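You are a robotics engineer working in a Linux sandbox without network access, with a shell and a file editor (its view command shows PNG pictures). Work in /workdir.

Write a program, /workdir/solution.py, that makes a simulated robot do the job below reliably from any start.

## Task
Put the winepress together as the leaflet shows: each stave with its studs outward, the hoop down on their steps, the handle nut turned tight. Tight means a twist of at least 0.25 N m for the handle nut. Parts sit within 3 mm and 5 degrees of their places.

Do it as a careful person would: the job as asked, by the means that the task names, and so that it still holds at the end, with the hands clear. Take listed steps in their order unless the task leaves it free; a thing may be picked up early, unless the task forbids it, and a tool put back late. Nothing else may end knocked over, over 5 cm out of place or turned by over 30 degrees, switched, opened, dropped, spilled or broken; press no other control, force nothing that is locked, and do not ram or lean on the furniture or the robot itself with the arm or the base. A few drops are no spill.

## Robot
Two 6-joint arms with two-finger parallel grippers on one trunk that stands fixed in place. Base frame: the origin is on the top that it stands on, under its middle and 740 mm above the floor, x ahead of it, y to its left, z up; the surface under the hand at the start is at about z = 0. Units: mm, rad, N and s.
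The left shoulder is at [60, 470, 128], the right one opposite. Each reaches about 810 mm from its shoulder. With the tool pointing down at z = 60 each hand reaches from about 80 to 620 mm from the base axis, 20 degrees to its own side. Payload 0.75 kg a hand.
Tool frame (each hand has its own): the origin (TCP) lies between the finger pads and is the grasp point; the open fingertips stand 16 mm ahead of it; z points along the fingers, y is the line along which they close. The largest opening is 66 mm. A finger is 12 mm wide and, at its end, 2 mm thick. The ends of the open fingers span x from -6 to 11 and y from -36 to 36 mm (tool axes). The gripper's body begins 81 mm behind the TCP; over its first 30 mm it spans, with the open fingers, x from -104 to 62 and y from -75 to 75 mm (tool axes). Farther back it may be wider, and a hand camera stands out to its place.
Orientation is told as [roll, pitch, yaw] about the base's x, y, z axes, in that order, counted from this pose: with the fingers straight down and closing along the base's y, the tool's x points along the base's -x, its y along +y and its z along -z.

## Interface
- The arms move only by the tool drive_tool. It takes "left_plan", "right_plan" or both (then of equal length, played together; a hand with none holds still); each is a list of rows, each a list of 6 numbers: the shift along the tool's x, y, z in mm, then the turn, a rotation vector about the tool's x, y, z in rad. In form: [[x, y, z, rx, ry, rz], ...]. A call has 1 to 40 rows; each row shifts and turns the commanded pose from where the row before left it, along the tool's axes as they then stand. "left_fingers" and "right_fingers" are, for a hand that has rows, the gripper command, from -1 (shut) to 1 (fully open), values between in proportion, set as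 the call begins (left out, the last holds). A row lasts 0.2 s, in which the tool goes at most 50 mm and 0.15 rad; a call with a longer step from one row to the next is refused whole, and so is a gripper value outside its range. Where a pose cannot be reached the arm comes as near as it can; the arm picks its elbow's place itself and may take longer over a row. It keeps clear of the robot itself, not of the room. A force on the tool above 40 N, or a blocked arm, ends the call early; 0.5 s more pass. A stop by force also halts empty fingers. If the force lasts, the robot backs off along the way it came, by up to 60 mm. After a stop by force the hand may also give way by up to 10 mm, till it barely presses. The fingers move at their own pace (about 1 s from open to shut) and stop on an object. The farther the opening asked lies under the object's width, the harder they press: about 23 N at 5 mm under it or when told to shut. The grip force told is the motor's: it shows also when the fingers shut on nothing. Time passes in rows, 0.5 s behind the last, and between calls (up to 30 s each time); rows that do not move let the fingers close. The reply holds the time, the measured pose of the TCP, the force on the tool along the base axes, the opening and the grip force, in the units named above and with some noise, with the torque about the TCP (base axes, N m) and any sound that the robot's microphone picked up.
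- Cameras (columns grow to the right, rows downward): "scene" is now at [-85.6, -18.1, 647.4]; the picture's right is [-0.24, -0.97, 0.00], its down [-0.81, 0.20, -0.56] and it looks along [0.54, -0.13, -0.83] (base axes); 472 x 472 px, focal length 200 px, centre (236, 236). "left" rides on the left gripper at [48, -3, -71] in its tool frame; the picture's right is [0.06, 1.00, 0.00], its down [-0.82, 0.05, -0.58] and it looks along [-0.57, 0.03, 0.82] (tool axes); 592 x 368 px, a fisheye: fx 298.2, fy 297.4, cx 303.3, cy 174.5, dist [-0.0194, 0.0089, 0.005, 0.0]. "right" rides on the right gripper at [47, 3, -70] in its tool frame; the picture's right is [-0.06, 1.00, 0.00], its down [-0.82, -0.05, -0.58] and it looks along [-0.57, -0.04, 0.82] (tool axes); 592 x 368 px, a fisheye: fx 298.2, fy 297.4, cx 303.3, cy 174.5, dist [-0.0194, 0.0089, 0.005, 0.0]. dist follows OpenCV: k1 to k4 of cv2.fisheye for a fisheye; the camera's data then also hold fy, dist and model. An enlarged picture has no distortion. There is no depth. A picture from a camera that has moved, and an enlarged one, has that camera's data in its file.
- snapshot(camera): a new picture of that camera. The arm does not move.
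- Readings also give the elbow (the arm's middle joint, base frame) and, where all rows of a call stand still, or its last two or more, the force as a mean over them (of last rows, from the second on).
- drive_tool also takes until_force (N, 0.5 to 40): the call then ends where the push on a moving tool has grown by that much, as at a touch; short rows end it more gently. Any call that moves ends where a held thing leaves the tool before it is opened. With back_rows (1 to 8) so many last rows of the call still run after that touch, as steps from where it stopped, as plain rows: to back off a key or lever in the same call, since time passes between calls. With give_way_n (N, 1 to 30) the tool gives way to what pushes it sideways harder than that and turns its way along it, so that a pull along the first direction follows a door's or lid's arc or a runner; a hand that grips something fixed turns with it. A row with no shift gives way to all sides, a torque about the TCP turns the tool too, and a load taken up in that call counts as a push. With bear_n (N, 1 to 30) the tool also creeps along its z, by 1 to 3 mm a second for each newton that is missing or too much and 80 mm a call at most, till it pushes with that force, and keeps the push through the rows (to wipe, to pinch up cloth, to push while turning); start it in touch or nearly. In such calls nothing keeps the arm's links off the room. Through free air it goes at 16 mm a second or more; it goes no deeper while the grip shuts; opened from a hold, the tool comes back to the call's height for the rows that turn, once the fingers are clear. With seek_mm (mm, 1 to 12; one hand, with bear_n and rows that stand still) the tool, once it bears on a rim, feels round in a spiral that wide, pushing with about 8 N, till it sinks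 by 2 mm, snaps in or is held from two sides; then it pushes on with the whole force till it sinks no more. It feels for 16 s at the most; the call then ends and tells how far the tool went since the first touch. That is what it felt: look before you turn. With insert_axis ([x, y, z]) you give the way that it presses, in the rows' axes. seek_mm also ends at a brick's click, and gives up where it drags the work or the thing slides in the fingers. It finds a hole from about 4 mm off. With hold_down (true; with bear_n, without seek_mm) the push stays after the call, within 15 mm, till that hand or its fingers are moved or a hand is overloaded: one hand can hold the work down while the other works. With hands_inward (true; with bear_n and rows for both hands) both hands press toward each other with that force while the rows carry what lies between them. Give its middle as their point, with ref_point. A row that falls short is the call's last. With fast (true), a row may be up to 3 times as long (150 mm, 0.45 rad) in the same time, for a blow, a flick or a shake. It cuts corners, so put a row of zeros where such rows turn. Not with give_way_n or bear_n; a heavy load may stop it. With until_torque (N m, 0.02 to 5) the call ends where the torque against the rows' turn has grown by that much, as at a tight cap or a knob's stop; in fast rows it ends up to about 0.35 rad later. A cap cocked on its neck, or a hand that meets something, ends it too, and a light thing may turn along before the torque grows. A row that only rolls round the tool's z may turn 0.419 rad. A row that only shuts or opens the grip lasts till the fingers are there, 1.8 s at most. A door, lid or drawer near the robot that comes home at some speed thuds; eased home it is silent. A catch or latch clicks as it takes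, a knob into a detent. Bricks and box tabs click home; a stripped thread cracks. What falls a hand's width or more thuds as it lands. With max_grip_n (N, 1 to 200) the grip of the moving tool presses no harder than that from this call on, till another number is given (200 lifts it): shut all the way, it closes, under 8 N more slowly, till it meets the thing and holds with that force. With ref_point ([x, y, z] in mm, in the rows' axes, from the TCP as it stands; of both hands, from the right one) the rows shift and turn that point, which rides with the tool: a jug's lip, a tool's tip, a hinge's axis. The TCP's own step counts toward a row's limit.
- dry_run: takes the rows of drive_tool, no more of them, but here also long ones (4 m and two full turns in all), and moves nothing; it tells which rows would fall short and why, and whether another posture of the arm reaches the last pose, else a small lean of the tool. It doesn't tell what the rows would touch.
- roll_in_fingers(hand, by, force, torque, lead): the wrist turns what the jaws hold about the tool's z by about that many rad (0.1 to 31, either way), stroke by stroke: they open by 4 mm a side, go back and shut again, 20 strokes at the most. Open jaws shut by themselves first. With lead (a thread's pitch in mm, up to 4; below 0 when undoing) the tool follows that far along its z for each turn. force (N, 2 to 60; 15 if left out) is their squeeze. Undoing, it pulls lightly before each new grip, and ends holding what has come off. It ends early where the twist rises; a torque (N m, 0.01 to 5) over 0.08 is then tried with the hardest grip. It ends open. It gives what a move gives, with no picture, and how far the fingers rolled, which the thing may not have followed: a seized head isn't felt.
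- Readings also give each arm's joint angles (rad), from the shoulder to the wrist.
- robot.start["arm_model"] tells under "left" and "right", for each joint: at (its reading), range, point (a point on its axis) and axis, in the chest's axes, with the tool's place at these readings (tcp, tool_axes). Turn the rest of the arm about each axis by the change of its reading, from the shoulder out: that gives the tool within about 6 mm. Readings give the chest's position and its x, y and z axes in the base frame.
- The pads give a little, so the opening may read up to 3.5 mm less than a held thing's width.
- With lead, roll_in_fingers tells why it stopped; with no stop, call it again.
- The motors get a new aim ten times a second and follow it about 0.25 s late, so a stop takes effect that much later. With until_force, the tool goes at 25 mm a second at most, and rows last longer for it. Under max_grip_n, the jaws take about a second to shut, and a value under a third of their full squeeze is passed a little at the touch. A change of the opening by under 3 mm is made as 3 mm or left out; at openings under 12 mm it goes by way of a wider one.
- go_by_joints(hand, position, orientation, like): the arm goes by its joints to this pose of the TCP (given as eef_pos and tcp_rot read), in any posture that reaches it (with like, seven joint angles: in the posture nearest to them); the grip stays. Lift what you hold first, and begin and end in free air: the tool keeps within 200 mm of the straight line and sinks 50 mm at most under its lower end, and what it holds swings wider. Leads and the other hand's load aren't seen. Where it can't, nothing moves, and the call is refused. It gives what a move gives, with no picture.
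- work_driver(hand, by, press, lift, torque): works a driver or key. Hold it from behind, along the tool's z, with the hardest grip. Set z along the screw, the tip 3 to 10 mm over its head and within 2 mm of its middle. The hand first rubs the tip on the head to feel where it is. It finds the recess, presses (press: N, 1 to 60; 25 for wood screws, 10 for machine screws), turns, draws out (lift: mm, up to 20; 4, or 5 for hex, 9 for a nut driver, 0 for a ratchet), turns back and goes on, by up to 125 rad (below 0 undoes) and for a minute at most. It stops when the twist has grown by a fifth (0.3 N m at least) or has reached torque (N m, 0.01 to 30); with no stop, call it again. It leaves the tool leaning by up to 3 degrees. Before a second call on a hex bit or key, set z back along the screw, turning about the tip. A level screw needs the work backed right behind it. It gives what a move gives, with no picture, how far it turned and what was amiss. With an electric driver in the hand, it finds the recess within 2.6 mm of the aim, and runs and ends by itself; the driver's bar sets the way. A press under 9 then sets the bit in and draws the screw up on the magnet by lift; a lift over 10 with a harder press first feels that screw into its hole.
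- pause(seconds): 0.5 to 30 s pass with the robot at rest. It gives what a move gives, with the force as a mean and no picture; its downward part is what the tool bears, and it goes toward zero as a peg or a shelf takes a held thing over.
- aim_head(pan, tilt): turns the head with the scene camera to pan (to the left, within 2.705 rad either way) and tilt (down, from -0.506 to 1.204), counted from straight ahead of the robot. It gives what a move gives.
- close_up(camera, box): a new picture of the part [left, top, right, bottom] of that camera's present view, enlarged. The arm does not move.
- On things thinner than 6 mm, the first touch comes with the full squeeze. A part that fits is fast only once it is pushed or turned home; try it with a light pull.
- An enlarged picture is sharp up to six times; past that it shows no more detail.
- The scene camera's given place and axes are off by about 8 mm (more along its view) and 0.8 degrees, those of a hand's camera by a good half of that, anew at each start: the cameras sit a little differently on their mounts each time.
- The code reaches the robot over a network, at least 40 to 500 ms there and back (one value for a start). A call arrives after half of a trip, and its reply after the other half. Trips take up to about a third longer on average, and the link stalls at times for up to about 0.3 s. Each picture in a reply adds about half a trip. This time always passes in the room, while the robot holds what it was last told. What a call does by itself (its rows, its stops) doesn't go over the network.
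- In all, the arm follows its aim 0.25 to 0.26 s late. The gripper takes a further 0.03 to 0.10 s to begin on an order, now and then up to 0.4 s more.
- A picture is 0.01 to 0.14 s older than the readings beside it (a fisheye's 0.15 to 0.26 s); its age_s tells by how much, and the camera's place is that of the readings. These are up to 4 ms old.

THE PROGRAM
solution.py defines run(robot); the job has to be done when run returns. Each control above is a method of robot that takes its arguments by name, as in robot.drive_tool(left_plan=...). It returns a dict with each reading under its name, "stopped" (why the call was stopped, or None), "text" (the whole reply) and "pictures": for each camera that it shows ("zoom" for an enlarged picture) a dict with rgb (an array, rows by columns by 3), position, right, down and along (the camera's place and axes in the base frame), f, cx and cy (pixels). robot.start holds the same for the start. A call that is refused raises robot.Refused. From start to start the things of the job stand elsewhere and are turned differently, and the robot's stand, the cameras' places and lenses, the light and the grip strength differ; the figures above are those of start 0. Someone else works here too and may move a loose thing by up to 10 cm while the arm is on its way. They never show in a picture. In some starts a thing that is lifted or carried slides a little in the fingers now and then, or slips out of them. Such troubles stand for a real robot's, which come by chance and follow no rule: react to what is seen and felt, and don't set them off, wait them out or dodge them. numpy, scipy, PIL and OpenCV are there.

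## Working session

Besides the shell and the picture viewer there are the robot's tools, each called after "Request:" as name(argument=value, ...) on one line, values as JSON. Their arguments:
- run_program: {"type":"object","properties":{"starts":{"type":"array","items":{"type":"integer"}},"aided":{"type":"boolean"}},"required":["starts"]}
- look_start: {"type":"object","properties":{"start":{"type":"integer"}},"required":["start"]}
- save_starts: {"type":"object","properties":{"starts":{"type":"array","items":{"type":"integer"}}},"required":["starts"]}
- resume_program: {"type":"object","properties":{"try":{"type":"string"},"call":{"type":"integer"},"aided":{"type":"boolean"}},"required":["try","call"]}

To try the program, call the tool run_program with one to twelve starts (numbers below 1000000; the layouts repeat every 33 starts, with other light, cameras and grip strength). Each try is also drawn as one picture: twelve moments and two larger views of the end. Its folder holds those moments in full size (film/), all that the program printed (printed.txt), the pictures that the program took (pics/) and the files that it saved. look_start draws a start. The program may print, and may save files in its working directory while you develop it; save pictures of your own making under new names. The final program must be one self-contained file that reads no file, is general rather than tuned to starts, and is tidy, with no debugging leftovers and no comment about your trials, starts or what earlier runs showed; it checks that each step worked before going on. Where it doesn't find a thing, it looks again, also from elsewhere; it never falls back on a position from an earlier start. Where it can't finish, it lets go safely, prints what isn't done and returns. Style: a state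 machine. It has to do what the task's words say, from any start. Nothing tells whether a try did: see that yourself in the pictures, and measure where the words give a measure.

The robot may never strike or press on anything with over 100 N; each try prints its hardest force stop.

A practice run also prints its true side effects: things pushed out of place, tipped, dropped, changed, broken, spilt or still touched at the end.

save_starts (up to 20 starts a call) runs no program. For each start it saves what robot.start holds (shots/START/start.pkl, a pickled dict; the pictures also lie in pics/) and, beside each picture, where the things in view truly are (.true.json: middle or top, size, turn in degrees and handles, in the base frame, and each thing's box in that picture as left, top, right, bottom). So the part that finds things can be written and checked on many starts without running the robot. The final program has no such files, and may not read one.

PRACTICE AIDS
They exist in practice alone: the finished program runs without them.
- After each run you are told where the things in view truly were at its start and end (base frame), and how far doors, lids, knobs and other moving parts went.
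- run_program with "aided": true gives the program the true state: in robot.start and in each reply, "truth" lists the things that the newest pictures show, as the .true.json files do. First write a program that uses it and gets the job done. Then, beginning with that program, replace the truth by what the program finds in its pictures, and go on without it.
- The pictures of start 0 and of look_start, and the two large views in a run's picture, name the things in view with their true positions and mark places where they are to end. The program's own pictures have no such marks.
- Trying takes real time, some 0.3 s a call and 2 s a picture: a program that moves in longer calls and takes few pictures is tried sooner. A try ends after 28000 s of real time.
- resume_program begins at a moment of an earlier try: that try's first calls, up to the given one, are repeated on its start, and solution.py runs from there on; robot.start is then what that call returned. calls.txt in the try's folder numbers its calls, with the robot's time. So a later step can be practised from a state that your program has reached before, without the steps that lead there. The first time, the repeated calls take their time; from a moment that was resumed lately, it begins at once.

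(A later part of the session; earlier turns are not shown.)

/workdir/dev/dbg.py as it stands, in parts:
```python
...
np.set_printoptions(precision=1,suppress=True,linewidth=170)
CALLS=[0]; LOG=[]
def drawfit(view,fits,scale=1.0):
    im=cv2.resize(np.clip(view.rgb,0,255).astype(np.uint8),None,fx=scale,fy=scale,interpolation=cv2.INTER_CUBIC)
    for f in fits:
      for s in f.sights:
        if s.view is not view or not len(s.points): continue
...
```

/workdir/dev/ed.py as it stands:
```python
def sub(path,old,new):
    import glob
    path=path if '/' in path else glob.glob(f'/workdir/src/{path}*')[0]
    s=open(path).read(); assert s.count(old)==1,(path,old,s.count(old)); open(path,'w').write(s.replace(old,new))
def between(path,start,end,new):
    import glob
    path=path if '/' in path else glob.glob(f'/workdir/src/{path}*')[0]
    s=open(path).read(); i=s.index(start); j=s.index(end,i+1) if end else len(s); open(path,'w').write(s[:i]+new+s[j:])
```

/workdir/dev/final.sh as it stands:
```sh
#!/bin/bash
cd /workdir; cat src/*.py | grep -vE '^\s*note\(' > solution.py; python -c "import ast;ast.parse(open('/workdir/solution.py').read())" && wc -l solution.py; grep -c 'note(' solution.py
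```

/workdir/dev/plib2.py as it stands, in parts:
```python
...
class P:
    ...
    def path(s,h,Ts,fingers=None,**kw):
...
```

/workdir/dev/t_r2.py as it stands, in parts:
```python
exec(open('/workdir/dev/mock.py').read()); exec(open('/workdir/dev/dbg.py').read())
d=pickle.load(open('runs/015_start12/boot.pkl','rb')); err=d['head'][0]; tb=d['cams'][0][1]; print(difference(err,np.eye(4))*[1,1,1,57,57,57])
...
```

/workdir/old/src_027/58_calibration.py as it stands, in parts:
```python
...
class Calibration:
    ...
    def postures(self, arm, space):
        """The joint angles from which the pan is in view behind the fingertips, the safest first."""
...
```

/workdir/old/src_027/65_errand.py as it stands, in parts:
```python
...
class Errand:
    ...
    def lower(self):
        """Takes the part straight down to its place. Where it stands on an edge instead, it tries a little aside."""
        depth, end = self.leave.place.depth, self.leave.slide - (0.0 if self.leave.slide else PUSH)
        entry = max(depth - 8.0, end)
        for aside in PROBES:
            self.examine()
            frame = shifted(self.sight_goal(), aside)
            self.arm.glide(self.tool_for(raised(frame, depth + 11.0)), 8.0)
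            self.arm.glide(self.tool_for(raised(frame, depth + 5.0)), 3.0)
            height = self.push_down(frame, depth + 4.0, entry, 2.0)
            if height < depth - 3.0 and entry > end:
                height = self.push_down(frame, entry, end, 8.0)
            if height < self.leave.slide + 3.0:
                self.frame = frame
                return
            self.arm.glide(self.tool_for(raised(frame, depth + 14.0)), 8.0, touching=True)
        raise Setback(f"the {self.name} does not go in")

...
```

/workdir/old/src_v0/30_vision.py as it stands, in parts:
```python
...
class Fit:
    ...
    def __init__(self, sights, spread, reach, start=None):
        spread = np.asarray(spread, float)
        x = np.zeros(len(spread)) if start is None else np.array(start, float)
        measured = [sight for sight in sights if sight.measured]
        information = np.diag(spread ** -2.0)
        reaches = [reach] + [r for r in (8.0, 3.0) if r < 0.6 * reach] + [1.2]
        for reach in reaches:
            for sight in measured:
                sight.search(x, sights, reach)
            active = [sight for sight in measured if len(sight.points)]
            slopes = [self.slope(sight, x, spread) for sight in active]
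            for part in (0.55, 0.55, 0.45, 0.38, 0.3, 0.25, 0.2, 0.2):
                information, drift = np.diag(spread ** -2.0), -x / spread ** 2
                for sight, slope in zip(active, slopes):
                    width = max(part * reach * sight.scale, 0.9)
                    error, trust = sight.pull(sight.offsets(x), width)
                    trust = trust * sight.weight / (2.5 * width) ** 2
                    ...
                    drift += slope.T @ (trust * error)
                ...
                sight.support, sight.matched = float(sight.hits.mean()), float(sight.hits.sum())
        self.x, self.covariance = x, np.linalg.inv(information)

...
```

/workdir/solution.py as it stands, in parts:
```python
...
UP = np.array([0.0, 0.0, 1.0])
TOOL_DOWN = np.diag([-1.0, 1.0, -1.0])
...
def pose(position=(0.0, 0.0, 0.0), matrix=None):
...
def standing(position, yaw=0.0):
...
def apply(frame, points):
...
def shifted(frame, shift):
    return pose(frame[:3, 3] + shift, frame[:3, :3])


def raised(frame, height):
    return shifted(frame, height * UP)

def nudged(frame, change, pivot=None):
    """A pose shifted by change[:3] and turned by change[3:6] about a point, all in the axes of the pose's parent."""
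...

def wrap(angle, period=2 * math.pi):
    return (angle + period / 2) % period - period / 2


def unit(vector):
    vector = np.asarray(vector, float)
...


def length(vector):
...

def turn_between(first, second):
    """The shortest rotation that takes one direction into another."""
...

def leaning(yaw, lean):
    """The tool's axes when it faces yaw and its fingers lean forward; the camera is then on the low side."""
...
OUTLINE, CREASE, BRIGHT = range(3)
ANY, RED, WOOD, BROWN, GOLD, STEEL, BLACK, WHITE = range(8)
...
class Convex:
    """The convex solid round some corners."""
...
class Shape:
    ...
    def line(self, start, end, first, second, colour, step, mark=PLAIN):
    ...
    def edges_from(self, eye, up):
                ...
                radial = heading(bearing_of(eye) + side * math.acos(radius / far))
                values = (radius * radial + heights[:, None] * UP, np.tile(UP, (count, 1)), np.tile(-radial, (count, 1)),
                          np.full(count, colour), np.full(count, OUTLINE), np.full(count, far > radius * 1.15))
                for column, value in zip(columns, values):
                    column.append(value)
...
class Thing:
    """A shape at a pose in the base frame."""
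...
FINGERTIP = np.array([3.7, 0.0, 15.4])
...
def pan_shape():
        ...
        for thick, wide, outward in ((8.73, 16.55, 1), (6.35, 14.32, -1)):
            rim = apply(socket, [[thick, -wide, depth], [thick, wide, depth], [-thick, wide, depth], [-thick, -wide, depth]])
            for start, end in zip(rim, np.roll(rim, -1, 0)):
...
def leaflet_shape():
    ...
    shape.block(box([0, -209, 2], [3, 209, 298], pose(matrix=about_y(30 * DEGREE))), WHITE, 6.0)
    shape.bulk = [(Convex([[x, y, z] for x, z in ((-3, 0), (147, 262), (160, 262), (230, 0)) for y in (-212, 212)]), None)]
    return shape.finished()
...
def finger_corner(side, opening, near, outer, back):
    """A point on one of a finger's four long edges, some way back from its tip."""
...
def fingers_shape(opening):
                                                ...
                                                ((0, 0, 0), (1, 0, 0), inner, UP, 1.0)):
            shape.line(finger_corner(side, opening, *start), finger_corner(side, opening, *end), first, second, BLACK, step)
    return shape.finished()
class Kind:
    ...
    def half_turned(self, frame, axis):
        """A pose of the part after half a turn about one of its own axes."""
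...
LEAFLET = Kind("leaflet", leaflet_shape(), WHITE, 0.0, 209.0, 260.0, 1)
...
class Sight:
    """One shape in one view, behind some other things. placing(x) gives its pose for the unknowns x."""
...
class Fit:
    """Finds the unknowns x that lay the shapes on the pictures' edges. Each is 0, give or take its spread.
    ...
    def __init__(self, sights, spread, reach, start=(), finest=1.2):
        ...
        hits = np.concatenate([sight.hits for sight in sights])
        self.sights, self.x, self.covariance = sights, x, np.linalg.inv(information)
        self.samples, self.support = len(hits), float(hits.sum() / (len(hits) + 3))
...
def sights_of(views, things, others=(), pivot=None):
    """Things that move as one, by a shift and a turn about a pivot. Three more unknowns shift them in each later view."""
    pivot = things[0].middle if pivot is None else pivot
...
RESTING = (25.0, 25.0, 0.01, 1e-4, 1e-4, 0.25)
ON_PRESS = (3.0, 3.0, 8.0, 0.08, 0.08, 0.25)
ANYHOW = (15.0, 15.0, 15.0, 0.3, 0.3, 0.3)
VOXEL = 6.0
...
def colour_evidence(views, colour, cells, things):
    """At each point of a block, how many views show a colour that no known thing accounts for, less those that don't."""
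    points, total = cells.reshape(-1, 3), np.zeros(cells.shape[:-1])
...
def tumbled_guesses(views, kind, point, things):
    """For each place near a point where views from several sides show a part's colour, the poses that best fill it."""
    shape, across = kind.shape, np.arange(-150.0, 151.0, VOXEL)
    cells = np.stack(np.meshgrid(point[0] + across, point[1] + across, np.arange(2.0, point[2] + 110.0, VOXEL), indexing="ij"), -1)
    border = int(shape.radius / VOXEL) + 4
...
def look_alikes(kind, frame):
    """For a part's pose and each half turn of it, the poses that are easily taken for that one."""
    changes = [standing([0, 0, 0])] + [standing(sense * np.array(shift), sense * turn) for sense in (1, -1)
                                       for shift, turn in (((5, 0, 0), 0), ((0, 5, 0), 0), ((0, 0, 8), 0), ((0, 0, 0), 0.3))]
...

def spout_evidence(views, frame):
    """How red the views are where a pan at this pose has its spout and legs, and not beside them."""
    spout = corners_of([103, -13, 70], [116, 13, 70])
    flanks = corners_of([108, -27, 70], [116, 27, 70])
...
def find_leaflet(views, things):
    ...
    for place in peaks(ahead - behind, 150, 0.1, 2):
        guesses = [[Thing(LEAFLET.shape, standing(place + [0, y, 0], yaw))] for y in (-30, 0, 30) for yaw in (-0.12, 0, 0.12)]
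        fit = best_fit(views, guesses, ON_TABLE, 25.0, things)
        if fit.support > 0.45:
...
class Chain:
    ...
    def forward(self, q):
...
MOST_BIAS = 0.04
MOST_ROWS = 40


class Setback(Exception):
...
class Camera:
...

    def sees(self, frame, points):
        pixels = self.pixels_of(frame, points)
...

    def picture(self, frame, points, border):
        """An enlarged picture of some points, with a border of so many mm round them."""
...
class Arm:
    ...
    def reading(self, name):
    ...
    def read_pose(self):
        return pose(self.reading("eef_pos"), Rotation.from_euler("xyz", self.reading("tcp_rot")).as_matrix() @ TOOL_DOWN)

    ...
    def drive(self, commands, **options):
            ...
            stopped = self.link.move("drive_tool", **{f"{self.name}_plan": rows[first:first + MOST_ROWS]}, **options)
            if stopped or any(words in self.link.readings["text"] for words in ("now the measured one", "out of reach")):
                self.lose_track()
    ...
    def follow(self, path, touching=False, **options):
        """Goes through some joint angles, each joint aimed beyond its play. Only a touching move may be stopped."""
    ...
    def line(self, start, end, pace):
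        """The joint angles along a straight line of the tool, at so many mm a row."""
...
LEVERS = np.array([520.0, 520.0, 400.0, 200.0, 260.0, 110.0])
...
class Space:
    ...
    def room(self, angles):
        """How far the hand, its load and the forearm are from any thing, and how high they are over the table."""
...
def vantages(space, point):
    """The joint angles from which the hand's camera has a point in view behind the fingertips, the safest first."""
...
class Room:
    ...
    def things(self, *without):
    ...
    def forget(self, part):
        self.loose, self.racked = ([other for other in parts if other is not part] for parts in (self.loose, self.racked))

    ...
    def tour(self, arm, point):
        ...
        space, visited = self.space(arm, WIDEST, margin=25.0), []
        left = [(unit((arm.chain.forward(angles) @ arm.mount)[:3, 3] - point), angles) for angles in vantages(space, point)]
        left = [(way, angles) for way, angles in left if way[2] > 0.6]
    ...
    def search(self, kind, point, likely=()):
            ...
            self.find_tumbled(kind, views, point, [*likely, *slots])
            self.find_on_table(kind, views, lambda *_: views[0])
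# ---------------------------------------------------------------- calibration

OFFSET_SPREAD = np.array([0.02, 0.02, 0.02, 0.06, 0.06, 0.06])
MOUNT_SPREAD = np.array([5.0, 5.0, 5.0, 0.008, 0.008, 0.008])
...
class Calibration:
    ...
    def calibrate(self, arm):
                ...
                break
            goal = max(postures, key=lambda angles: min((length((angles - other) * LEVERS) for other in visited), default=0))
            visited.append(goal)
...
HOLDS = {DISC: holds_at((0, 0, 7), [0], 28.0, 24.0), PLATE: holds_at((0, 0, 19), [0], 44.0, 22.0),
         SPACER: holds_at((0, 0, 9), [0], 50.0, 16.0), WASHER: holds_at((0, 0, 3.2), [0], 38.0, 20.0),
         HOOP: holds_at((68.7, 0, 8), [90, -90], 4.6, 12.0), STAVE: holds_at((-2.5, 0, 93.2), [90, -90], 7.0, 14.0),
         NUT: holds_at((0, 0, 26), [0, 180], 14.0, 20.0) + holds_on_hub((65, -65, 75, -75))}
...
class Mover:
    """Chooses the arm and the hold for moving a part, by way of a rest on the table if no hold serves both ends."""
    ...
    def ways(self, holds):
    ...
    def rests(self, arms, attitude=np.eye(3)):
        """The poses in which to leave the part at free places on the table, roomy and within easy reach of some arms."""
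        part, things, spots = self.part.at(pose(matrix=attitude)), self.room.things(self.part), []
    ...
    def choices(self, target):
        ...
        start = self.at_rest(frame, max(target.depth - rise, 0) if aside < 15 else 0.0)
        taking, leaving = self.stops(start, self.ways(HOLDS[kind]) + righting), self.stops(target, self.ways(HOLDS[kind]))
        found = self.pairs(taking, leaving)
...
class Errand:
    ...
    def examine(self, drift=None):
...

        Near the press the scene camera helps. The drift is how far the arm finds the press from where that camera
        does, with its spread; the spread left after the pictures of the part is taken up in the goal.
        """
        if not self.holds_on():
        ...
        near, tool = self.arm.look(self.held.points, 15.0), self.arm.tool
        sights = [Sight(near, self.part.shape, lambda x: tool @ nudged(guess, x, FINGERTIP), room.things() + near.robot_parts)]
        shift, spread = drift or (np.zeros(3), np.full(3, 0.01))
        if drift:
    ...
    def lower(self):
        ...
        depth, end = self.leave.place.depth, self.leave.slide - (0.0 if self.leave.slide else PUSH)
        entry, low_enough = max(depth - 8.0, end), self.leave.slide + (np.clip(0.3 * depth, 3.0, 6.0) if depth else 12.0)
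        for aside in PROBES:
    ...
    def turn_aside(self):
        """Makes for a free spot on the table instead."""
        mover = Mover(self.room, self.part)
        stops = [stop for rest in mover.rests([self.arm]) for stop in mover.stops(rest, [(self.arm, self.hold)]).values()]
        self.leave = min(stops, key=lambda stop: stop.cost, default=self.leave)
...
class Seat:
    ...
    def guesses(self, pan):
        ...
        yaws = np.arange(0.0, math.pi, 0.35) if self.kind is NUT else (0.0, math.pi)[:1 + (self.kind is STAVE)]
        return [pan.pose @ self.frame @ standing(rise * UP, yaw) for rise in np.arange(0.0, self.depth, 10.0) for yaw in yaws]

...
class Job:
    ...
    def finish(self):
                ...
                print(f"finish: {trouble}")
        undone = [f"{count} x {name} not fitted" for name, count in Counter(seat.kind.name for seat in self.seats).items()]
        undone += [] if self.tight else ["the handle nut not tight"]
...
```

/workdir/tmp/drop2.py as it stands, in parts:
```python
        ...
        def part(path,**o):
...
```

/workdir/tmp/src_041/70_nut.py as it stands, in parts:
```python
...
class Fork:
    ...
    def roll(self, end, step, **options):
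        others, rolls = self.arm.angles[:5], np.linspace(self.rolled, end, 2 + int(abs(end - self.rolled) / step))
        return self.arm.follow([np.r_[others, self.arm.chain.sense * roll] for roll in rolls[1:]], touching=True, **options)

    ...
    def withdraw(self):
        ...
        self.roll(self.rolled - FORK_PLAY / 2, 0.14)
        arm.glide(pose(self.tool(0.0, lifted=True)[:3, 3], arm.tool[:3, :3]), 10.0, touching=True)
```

```bash
cd /workdir; cat > tmp/tidy1.py <<'EOF'
import sys; sys.path.insert(0,'dev')
from ed import *
between('10','def wrap(','def unit(','')
between('10','def turn_between(','def leaning(','')
sub('35','ON_PRESS = (3.0, 3.0, 8.0, 0.08, 0.08, 0.25)\n','')
between('45','    def sees(','    def picture(','')
sub('30','self.sights, self.x, self.covariance = sights, x, np.linalg.inv(information)','self.x, self.covariance = x, np.linalg.inv(information)')
sub('20','''                values = (radius * radial + heights[:, None] * UP, np.tile(UP, (count, 1)), np.tile(-radial, (count, 1)),
                          np.full(count, colour), np.full(count, OUTLINE), np.full(count, far > radius * 1.15))''',
'''                values = (radius * radial + heights[:, None] * UP, np.tile(UP, (count, 1)),
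                          np.tile(-radial, (count, 1)), np.full(count, colour), np.full(count, OUTLINE),
                          np.full(count, far > radius * 1.15))''')
sub('25','''            rim = apply(socket, [[thick, -wide, depth], [thick, wide, depth], [-thick, wide, depth], [-thick, -wide, depth]])''',
'''            rim = apply(socket, [[x * thick, y * wide, depth] for x, y in ((1, -1), (1, 1), (-1, 1), (-1, -1))])''')
sub('25','''    shape.bulk = [(Convex([[x, y, z] for x, z in ((-3, 0), (147, 262), (160, 262), (230, 0)) for y in (-212, 212)]), None)]''',
'''    profile = ((-3, 0), (147, 262), (160, 262), (230, 0))
    shape.bulk = [(Convex([[x, y, z] for x, z in profile for y in (-212, 212)]), None)]''')
sub('25','''            shape.line(finger_corner(side, opening, *start), finger_corner(side, opening, *end), first, second, BLACK, step)''',
'''            ends = [finger_corner(side, opening, *which) for which in (start, end)]
            shape.line(*ends, first, second, BLACK, step)''')
sub('30','''    """Things that move as one, by a shift and a turn about a pivot. Three more unknowns shift them in each later view."""''',
'''    """Things that shift and turn as one about a pivot. Three more unknowns shift them in each later view."""''')
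sub('35','''    """At each point of a block, how many views show a colour that no known thing accounts for, less those that don't."""''',
'''    """At each point of a block, the views that show a colour which no known thing explains, less those that don't."""''')
sub('35','''    shape, across = kind.shape, np.arange(-150.0, 151.0, VOXEL)
    cells = np.stack(np.meshgrid(point[0] + across, point[1] + across, np.arange(2.0, point[2] + 110.0, VOXEL), indexing="ij"), -1)''',
'''    shape, across, heights = kind.shape, np.arange(-150.0, 151.0, VOXEL), np.arange(2.0, point[2] + 110.0, VOXEL)
    cells = np.stack(np.meshgrid(point[0] + across, point[1] + across, heights, indexing="ij"), -1)''')
between('35','    changes = [standing([0, 0, 0])] + [standing(sense','\n\ndef spout_evidence',
'''    steps = (((5, 0, 0), 0), ((0, 5, 0), 0), ((0, 0, 8), 0), ((0, 0, 0), 0.3))
    changes = [standing(sense * np.array(shift), sense * turn) for sense in (1, -1) for shift, turn in steps]
    turns = [frame] + [kind.half_turned(frame, axis) for axis in range(3)]
    return [[turned] + [turned @ change for change in changes] for turned in turns]
''')
sub('35','''        guesses = [[Thing(LEAFLET.shape, standing(place + [0, y, 0], yaw))] for y in (-30, 0, 30) for yaw in (-0.12, 0, 0.12)]''',
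'''        guesses = [[Thing(LEAFLET.shape, standing(place + [0, y, 0], yaw))]
                   for y in (-30, 0, 30) for yaw in (-0.12, 0, 0.12)]''')
sub('45','''        return pose(self.reading("eef_pos"), Rotation.from_euler("xyz", self.reading("tcp_rot")).as_matrix() @ TOOL_DOWN)''',
'''        turn = Rotation.from_euler("xyz", self.reading("tcp_rot")).as_matrix()
        return pose(self.reading("eef_pos"), turn @ TOOL_DOWN)''')
sub('45','''any(words in self.link.readings["text"] for words in ("now the measured one", "out of reach")):''',
'''any(words in self.link.readings["text"] for words in FELL_SHORT):''')
sub('45','MOST_ROWS = 40\n','MOST_ROWS = 40\nFELL_SHORT = ("now the measured one", "out of reach")\n')
sub('55','''        self.loose, self.racked = ([other for other in parts if other is not part] for parts in (self.loose, self.racked))''',
'''        self.loose = [other for other in self.loose if other is not part]
        self.racked = [other for other in self.racked if other is not part]''')
sub('55','''        left = [(unit((arm.chain.forward(angles) @ arm.mount)[:3, 3] - point), angles) for angles in vantages(space, point)]''',
'''        left = [(unit(apply(arm.chain.forward(angles), arm.mount[:3, 3]) - point), angles)
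                for angles in vantages(space, point)]''')
sub('55','''lambda *_: views[0])\n''','''lambda *_: views[0])\n\n\n''')
sub('58','''            goal = max(postures, key=lambda angles: min((length((angles - other) * LEVERS) for other in visited), default=0))''',
'''            novelty = [min((length((angles - other) * LEVERS) for other in visited), default=0) for angles in postures]
            goal = postures[int(np.argmax(novelty))]''')
sub('60','''"""The poses in which to leave the part at free places on the table, roomy and within easy reach of some arms."""''',
'''"""Free places on the table at which to leave the part, roomy and within easy reach of some arms."""''')
sub('60','''        taking, leaving = self.stops(start, self.ways(HOLDS[kind]) + righting), self.stops(target, self.ways(HOLDS[kind]))''',
'''        taking = self.stops(start, self.ways(HOLDS[kind]) + righting)
        leaving = self.stops(target, self.ways(HOLDS[kind]))''')
sub('60','''frame[:3, :3])
        return found
''','''frame[:3, :3])
        return found


''')
sub('65','''        Near the press the scene camera helps. The drift is how far the arm finds the press from where that camera
        does, with its spread; the spread left after the pictures of the part is taken up in the goal.
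''','''        Over the press the scene camera looks as well. The drift is a first guess, with its spread, at how far the
        arm's idea of places lies off that camera's. The two pictures refine it, and the goal is shifted by it.
''')
sub('65','''        sights = [Sight(near, self.part.shape, lambda x: tool @ nudged(guess, x, FINGERTIP), room.things() + near.robot_parts)]''',
'''        sights = [Sight(near, self.part.shape, lambda x: tool @ nudged(guess, x, FINGERTIP),
                        room.things() + near.robot_parts)]''')
sub('65','''        entry, low_enough = max(depth - 8.0, end), self.leave.slide + (np.clip(0.3 * depth, 3.0, 6.0) if depth else 12.0)''',
'''        entry = max(depth - 8.0, end)
        low_enough = self.leave.slide + (np.clip(0.3 * depth, 3.0, 6.0) if depth else 12.0)''')
sub('65','''        mover = Mover(self.room, self.part)
        stops = [stop for rest in mover.rests([self.arm]) for stop in mover.stops(rest, [(self.arm, self.hold)]).values()]''',
'''        mover, ways = Mover(self.room, self.part), [(self.arm, self.hold)]
        stops = [stop for rest in mover.rests([self.arm]) for stop in mover.stops(rest, ways).values()]''')
sub('70','''        return self.arm.follow([np.r_[others, self.arm.chain.sense * roll] for roll in rolls[1:]], touching=True, **options)''',
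'''        path = [np.r_[others, self.arm.chain.sense * roll] for roll in rolls[1:]]
        return self.arm.follow(path, touching=True, **options)''')
sub('70','10.0, touching=True)\n\n','10.0, touching=True)\n\n\n') if open('src/70_nut.py').read().endswith('touching=True)\n\n') else None
sub('80','''        return [pan.pose @ self.frame @ standing(rise * UP, yaw) for rise in np.arange(0.0, self.depth, 10.0) for yaw in yaws]''',
'''        rises = np.arange(0.0, self.depth, 10.0)
        return [pan.pose @ self.frame @ standing(rise * UP, yaw) for rise in rises for yaw in yaws]''')
sub('80','''        undone = [f"{count} x {name} not fitted" for name, count in Counter(seat.kind.name for seat in self.seats).items()]''',
'''        unfitted = Counter(seat.kind.name for seat in self.seats)
        undone = [f"{count} x {name} not fitted" for name, count in unfitted.items()]''')
sub('/workdir/dev/dbg.py','CALLS=[0]; LOG=[]\n','''CALLS=[0]; LOG=[]
_fit_init=Fit.__init__
def _fit_keep(self,sights,*a,**k): _fit_init(self,sights,*a,**k); self.sights=sights
Fit.__init__=_fit_keep
''')
EOF
python tmp/tidy1.py && dev/final.sh && python dev/lint.py 120; grep -n -B3 '^# ------' solution.py | head -80; tail -c 200 solution.py | cat -A | tail -5
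```

```text
2472 solution.py
0
13-from scipy.spatial import ConvexHull
14-from scipy.spatial.transform import Rotation
15-
16:# ---------------------------------------------------------------- poses
--
120-    return np.array(list(itertools.product(*zip(low, high))), float)
121-
122-
123:# ---------------------------------------------------------------- shapes
--
348-        return least
349-
350-
351:# ---------------------------------------------------------------- the winepress, the room and the gripper (mm)
--
511-ARM_LINK = Shape([box([-36, -36, -30], [36, 36, 335])], 30.0).finished()
512-
513-
514:# ---------------------------------------------------------------- pictures
--
726-               key=lambda fit: fit.merit)
727-
728-
729:# ---------------------------------------------------------------- finding things on the table
--
940-    return fit, moved(group, fit.pose)
941-
942-
943:# ---------------------------------------------------------------- kinematics
--
992-                         self.sense * math.atan2(wrist[2, 1], -wrist[2, 0])])
993-
994-
995:# ---------------------------------------------------------------- the robot
--
1262-    return np.cumsum(speeds) / speeds.sum()
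1263-
1264-
1265:# ---------------------------------------------------------------- free space
--
1388-    return [angles for _, angles in sorted(found, key=lambda pair: pair[0])]
1389-
1390-
1391:# ---------------------------------------------------------------- the room as the robot knows it
--
1581-            self.find_on_table(kind, views, lambda *_: views[0])
1582-
1583-
1584:# ---------------------------------------------------------------- calibration
--
1677-        raise Setback(f"the {arm.name} camera does not find the pan")
1678-
1679-
1680:# ---------------------------------------------------------------- choosing how to move a part
--
1865-
1866-
1867-
1868:# ---------------------------------------------------------------- moving a part
--
2082-        check_rest(room, arm, hoop)
2083-
2084-
2085:# ---------------------------------------------------------------- tightening the nut
--
2190-        arm.glide(pose(self.tool(0.0, lifted=True)[:3, 3], arm.tool[:3, :3]), 10.0, touching=True)
2191-
2192-
2193:# ---------------------------------------------------------------- the job
$
def run(robot):$
    job = Job(robot)$
    while job.state is not State.DONE:$
        job.step()$
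```

```bash
cd /workdir; for f in src/*.py; do python - "$f" <<'EOF'
import sys
p=sys.argv[1]; s=open(p).read().strip('\n')
s+= '\n\n' if '00_' in p else '\n' if '80_' in p else '\n\n\n'
open(p,'w').write(s)
EOF
done; dev/final.sh; python dev/lint.py 120; grep -n -Pzo '\n\n\n\n' solution.py | wc -c; python - <<'EOF'
import time; t=time.time()
exec(open('/workdir/solution.py').read()); print('import ok',time.time()-t)
EOF
diff <(cat tmp/src_041/*.py | grep -vE '^\s*note\(') solution.py | grep -c '^[<>]'; grep -nE 'open\(|pickle|import os|print\(' solution.py
```

```text
2471 solution.py
0
unused top ['run']
unused attrs []
undefined []
0
import ok 0.8994181156158447
94
2274:            print(f"{self.state.name.lower()}: {trouble}")
2460:                print(f"finish: {trouble}")
2464:        print("Not done: " + ", ".join(undone) if undone else "The winepress is together and its nut is tight.")
```

```bash
cd /workdir; for d in runs/03[2-9]_* runs/04*; do [ -f $d/printed.txt ] && grep -H -vE '^(seats left|The winepress)' $d/printed.txt | sed 's#runs/##; s#/printed.txt##' ; done | grep -vE '^03[6789]_start(88|89|90|91)' | cut -c1-150 | head -80; ls runs | sed 's/_.*//' | uniq -c | tail -14; df -h /workdir | tail -1; nproc
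```

```text
032_start71:grasp: the right arm was stopped: stopped in row 7 (right hand): the held thing left the tool; the commanded pose is now the measured one
032_start71:check: the stave is not where it was left
032_start71:grasp: the right arm was stopped: stopped in row 2 (right hand): the force on the tool passed its limit at 48 N (the readings are from aft
033_start77:grasp: the left arm was stopped: stopped in row 7 (left hand): the held thing left the tool; the commanded pose is now the measured one
033_start80:choose: no spacer block is in sight
033_start80:choose: no thrust washer is in sight
033_start81:check: the stave is not where it was left
033_start81:lower: the stave does not go in
033_start81:lower: the stave does not go in
033_start81:lower: the stave does not go in
033_start81:lower: the stave does not go in
033_start81:lower: the stave does not go in
033_start81:lower: the stave does not go in
033_start83:carry: the right arm was stopped: stopped in row 5 (right hand): the held thing left the tool; the commanded pose is now the measured one
033_start83:choose: no handle nut is in sight
033_start83:choose: no handle nut is in sight
033_start83:choose: no handle nut is in sight
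033_start83:choose: no handle nut is in sight
033_start83:choose: no handle nut is in sight
033_start83:choose: no handle nut is in sight
033_start83:choose: no handle nut is in sight
033_start83:choose: no handle nut is in sight
033_start83:choose: no handle nut is in sight
033_start83:choose: no handle nut is in sight
033_start83:choose: no handle nut is in sight
033_start83:choose: no handle nut is in sight
033_start83:Not done: 1 x handle nut not fitted, the handle nut not tight
033_start84:grasp: the fingers did not close on the spacer block
033_start85:approach: the spacer block is not where it was
033_start85:choose: no thrust washer is in sight
033_start86:approach: the stave is not where it was
033_start86:choose: no thrust washer is in sight
036_start83:choose: no arm can take the handle nut to its place
036_start83:choose: no arm can take the handle nut to its place
036_start83:choose: no arm can take the handle nut to its place
036_start83:choose: no arm can take the handle nut to its place
036_start83:choose: no arm can take the handle nut to its place
036_start83:choose: no arm can take the handle nut to its place
036_start83:choose: no arm can take the handle nut to its place
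036_start83:choose: no arm can take the handle nut to its place
036_start83:choose: no arm can take the handle nut to its place
036_start83:choose: no arm can take the handle nut to its place
036_start83:choose: no arm can take the handle nut to its place
036_start83:choose: no arm can take the handle nut to its place
036_start83:Not done: 1 x handle nut not fitted, the handle nut not tight
037_start83:grasp: the fingers did not close on the handle nut
040_start121:approach: the drain disc is not where it was
040_start123:choose: no arm can take the thrust washer to its place
040_start123:choose: no arm can take the thrust washer to its place
040_start123:choose: no arm can take the thrust washer to its place
040_start123:choose: no arm can take the thrust washer to its place
040_start123:choose: no arm can take the thrust washer to its place
040_start123:choose: no arm can take the thrust washer to its place
040_start123:choose: no arm can take the thrust washer to its place
040_start123:choose: no arm can take the thrust washer to its place
040_start123:choose: no arm can take the thrust washer to its place
040_start123:choose: no arm can take the thrust washer to its place
040_start123:choose: no arm can take the thrust washer to its place
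040_start123:choose: no arm can take the thrust washer to its place
040_start123:choose: no arm can take the thrust washer to its place
040_start123:choose: no arm can take the thrust washer to its place
040_start123:Not done: 1 x thrust washer not fitted, 1 x handle nut not fitted, the handle nut not tight
040_start124:approach: the pressing plate is not where it was
040_start93:approach: the pressing plate is not where it was
040_start94:approach: the drain disc is not where it was
040_start95:thread: the handle nut has not taken the thread
040_start95:thread: the handle nut has not taken the thread
040_start96:approach: the spacer block is not where it was
040_start97:grasp: the right arm was stopped: stopped in row 7 (right hand): the held thing left the tool; the commanded pose is now the measured one
040_start97:grasp: the left arm was stopped: stopped in row 7 (left hand): the held thing left the tool; the commanded pose is now the measured one
040_start97:carry: the right arm was stopped: stopped in row 5 (right hand): the held thing left the tool; the commanded pose is now the measured one
040_start98:approach: the stave is not where it was
040_start98:approach: the stave is not where it was
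040_start98:approach: the stave is not where it was
040_start98:approach: the stave is not where it was
040_start98:choose: no arm can take the stave to its place
040_start98:choose: no arm can take the stave to its place
040_start98:choose: no arm can take the stave to its place
040_start98:choose: no arm can take the stave to its place
040_start98:choose: no arm can take the stave to its place
      1 028
      1 029
      3 030
      3 031
      8 032
     12 033
      1 034
      1 035
      1 036
      1 037
      4 038
      4 039
     12 040
     12 041
/dev/vda        252G  4.8G   77G   6% /
2
```

```bash
cd /workdir; for d in runs/03[23]_* runs/04*; do grep -q 'left the tool' $d/log.txt 2>/dev/null && { echo "== $d"; grep -E ' plan |left the tool' $d/log.txt | grep -B1 'left the tool' | cut -c1-140; }; done; for d in runs/041_*; do echo $d $(grep -c . $d/printed.txt) $(grep -vE '^(seats left|The winepress)' $d/printed.txt | cut -c1-60 | tr '\n' ';'); done
```

```text
== runs/032_start71
106   plan   pressing plate right [ 233. -578.   -0.] cost 0/2 slide 12 lean 0 
115   TEXT drive_tool stopped in row 7 (right hand): the held thing left the tool; the commanded pose is now the measured one right joints a
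== runs/033_start77
302   plan   stave left [374. 498.   6.] cost 1/0 slide 0 lean -0 
312   TEXT drive_tool stopped in row 7 (left hand): the held thing left the tool; the commanded pose is now the measured one left joints all
== runs/033_start83
738   plan   handle nut right [139. -80.  -0.] cost 2/1 slide 0 lean 15 
750   TEXT drive_tool stopped in row 5 (right hand): the held thing left the tool; the commanded pose is now the measured one right joints a
== runs/040_start95
670   plan   handle nut right [216. 140.   0.] cost 6/5 slide 0 lean 35 
788   TEXT drive_tool stopped in row 3 (right hand): the held thing left the tool; the commanded pose is now the measured one right joints a
== runs/040_start97
91   plan   drain disc right [ 288. -244.   -0.] cost 2/9 slide 44 lean 15 
100   TEXT drive_tool stopped in row 7 (right hand): the held thing left the tool; the commanded pose is now the measured one right joints a
--
582   plan   stave left [404. 113.   6.] cost 3/4 slide 0 lean 25 
591   TEXT drive_tool stopped in row 7 (left hand): the held thing left the tool; the commanded pose is now the measured one left joints all
--
677   plan   hoop right [ 435. -285.   -0.] cost 0/4 slide 20 lean -0 
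689   TEXT drive_tool stopped in row 5 (right hand): the held thing left the tool; the commanded pose is now the measured one right joints a
== runs/040_start99
279   plan   stave left [385. 262.   6.] cost 0/0 slide 0 lean 0 -> [145.   0.   0.]
288   TEXT drive_tool stopped in row 7 (left hand): the held thing left the tool; the commanded pose is now the measured one left joints all
== runs/041_start123
618   plan   handle nut left [178. 305.  -0.] cost 5/4 slide 0 lean 25 
627   TEXT drive_tool stopped in row 7 (left hand): the held thing left the tool; the commanded pose is now the measured one left joints all
== runs/041_start135
699   plan   handle nut left [98. 14. -0.] cost 10/3 slide 0 lean 25 
707   TEXT drive_tool stopped in row 7 (left hand): the held thing left the tool; the commanded pose is now the measured one left joints all
== runs/041_start143
560   plan   hoop left [421. -63.  -0.] cost 3/6 slide 20 lean 25 
573   TEXT drive_tool stopped in row 14 (left hand): the held thing left the tool; the commanded pose is now the measured one left joints al
runs/041_start123 4 grasp: the left arm was stopped: stopped in row 7 (left hand;check: the handle nut is not where it was left;
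runs/041_start135 3 grasp: the left arm was stopped: stopped in row 7 (left hand;
runs/041_start137 2
runs/041_start138 3 approach: the spacer block is not where it was;
runs/041_start139 2
runs/041_start141 2
runs/041_start143 4 approach: the spacer block is not where it was;carry: the left arm was stopped: stopped in row 14 (left han;
runs/041_start145 2
runs/041_start146 3 approach: the drain disc is not where it was;
runs/041_start147 2
runs/041_start95 2
runs/041_start98 2
```

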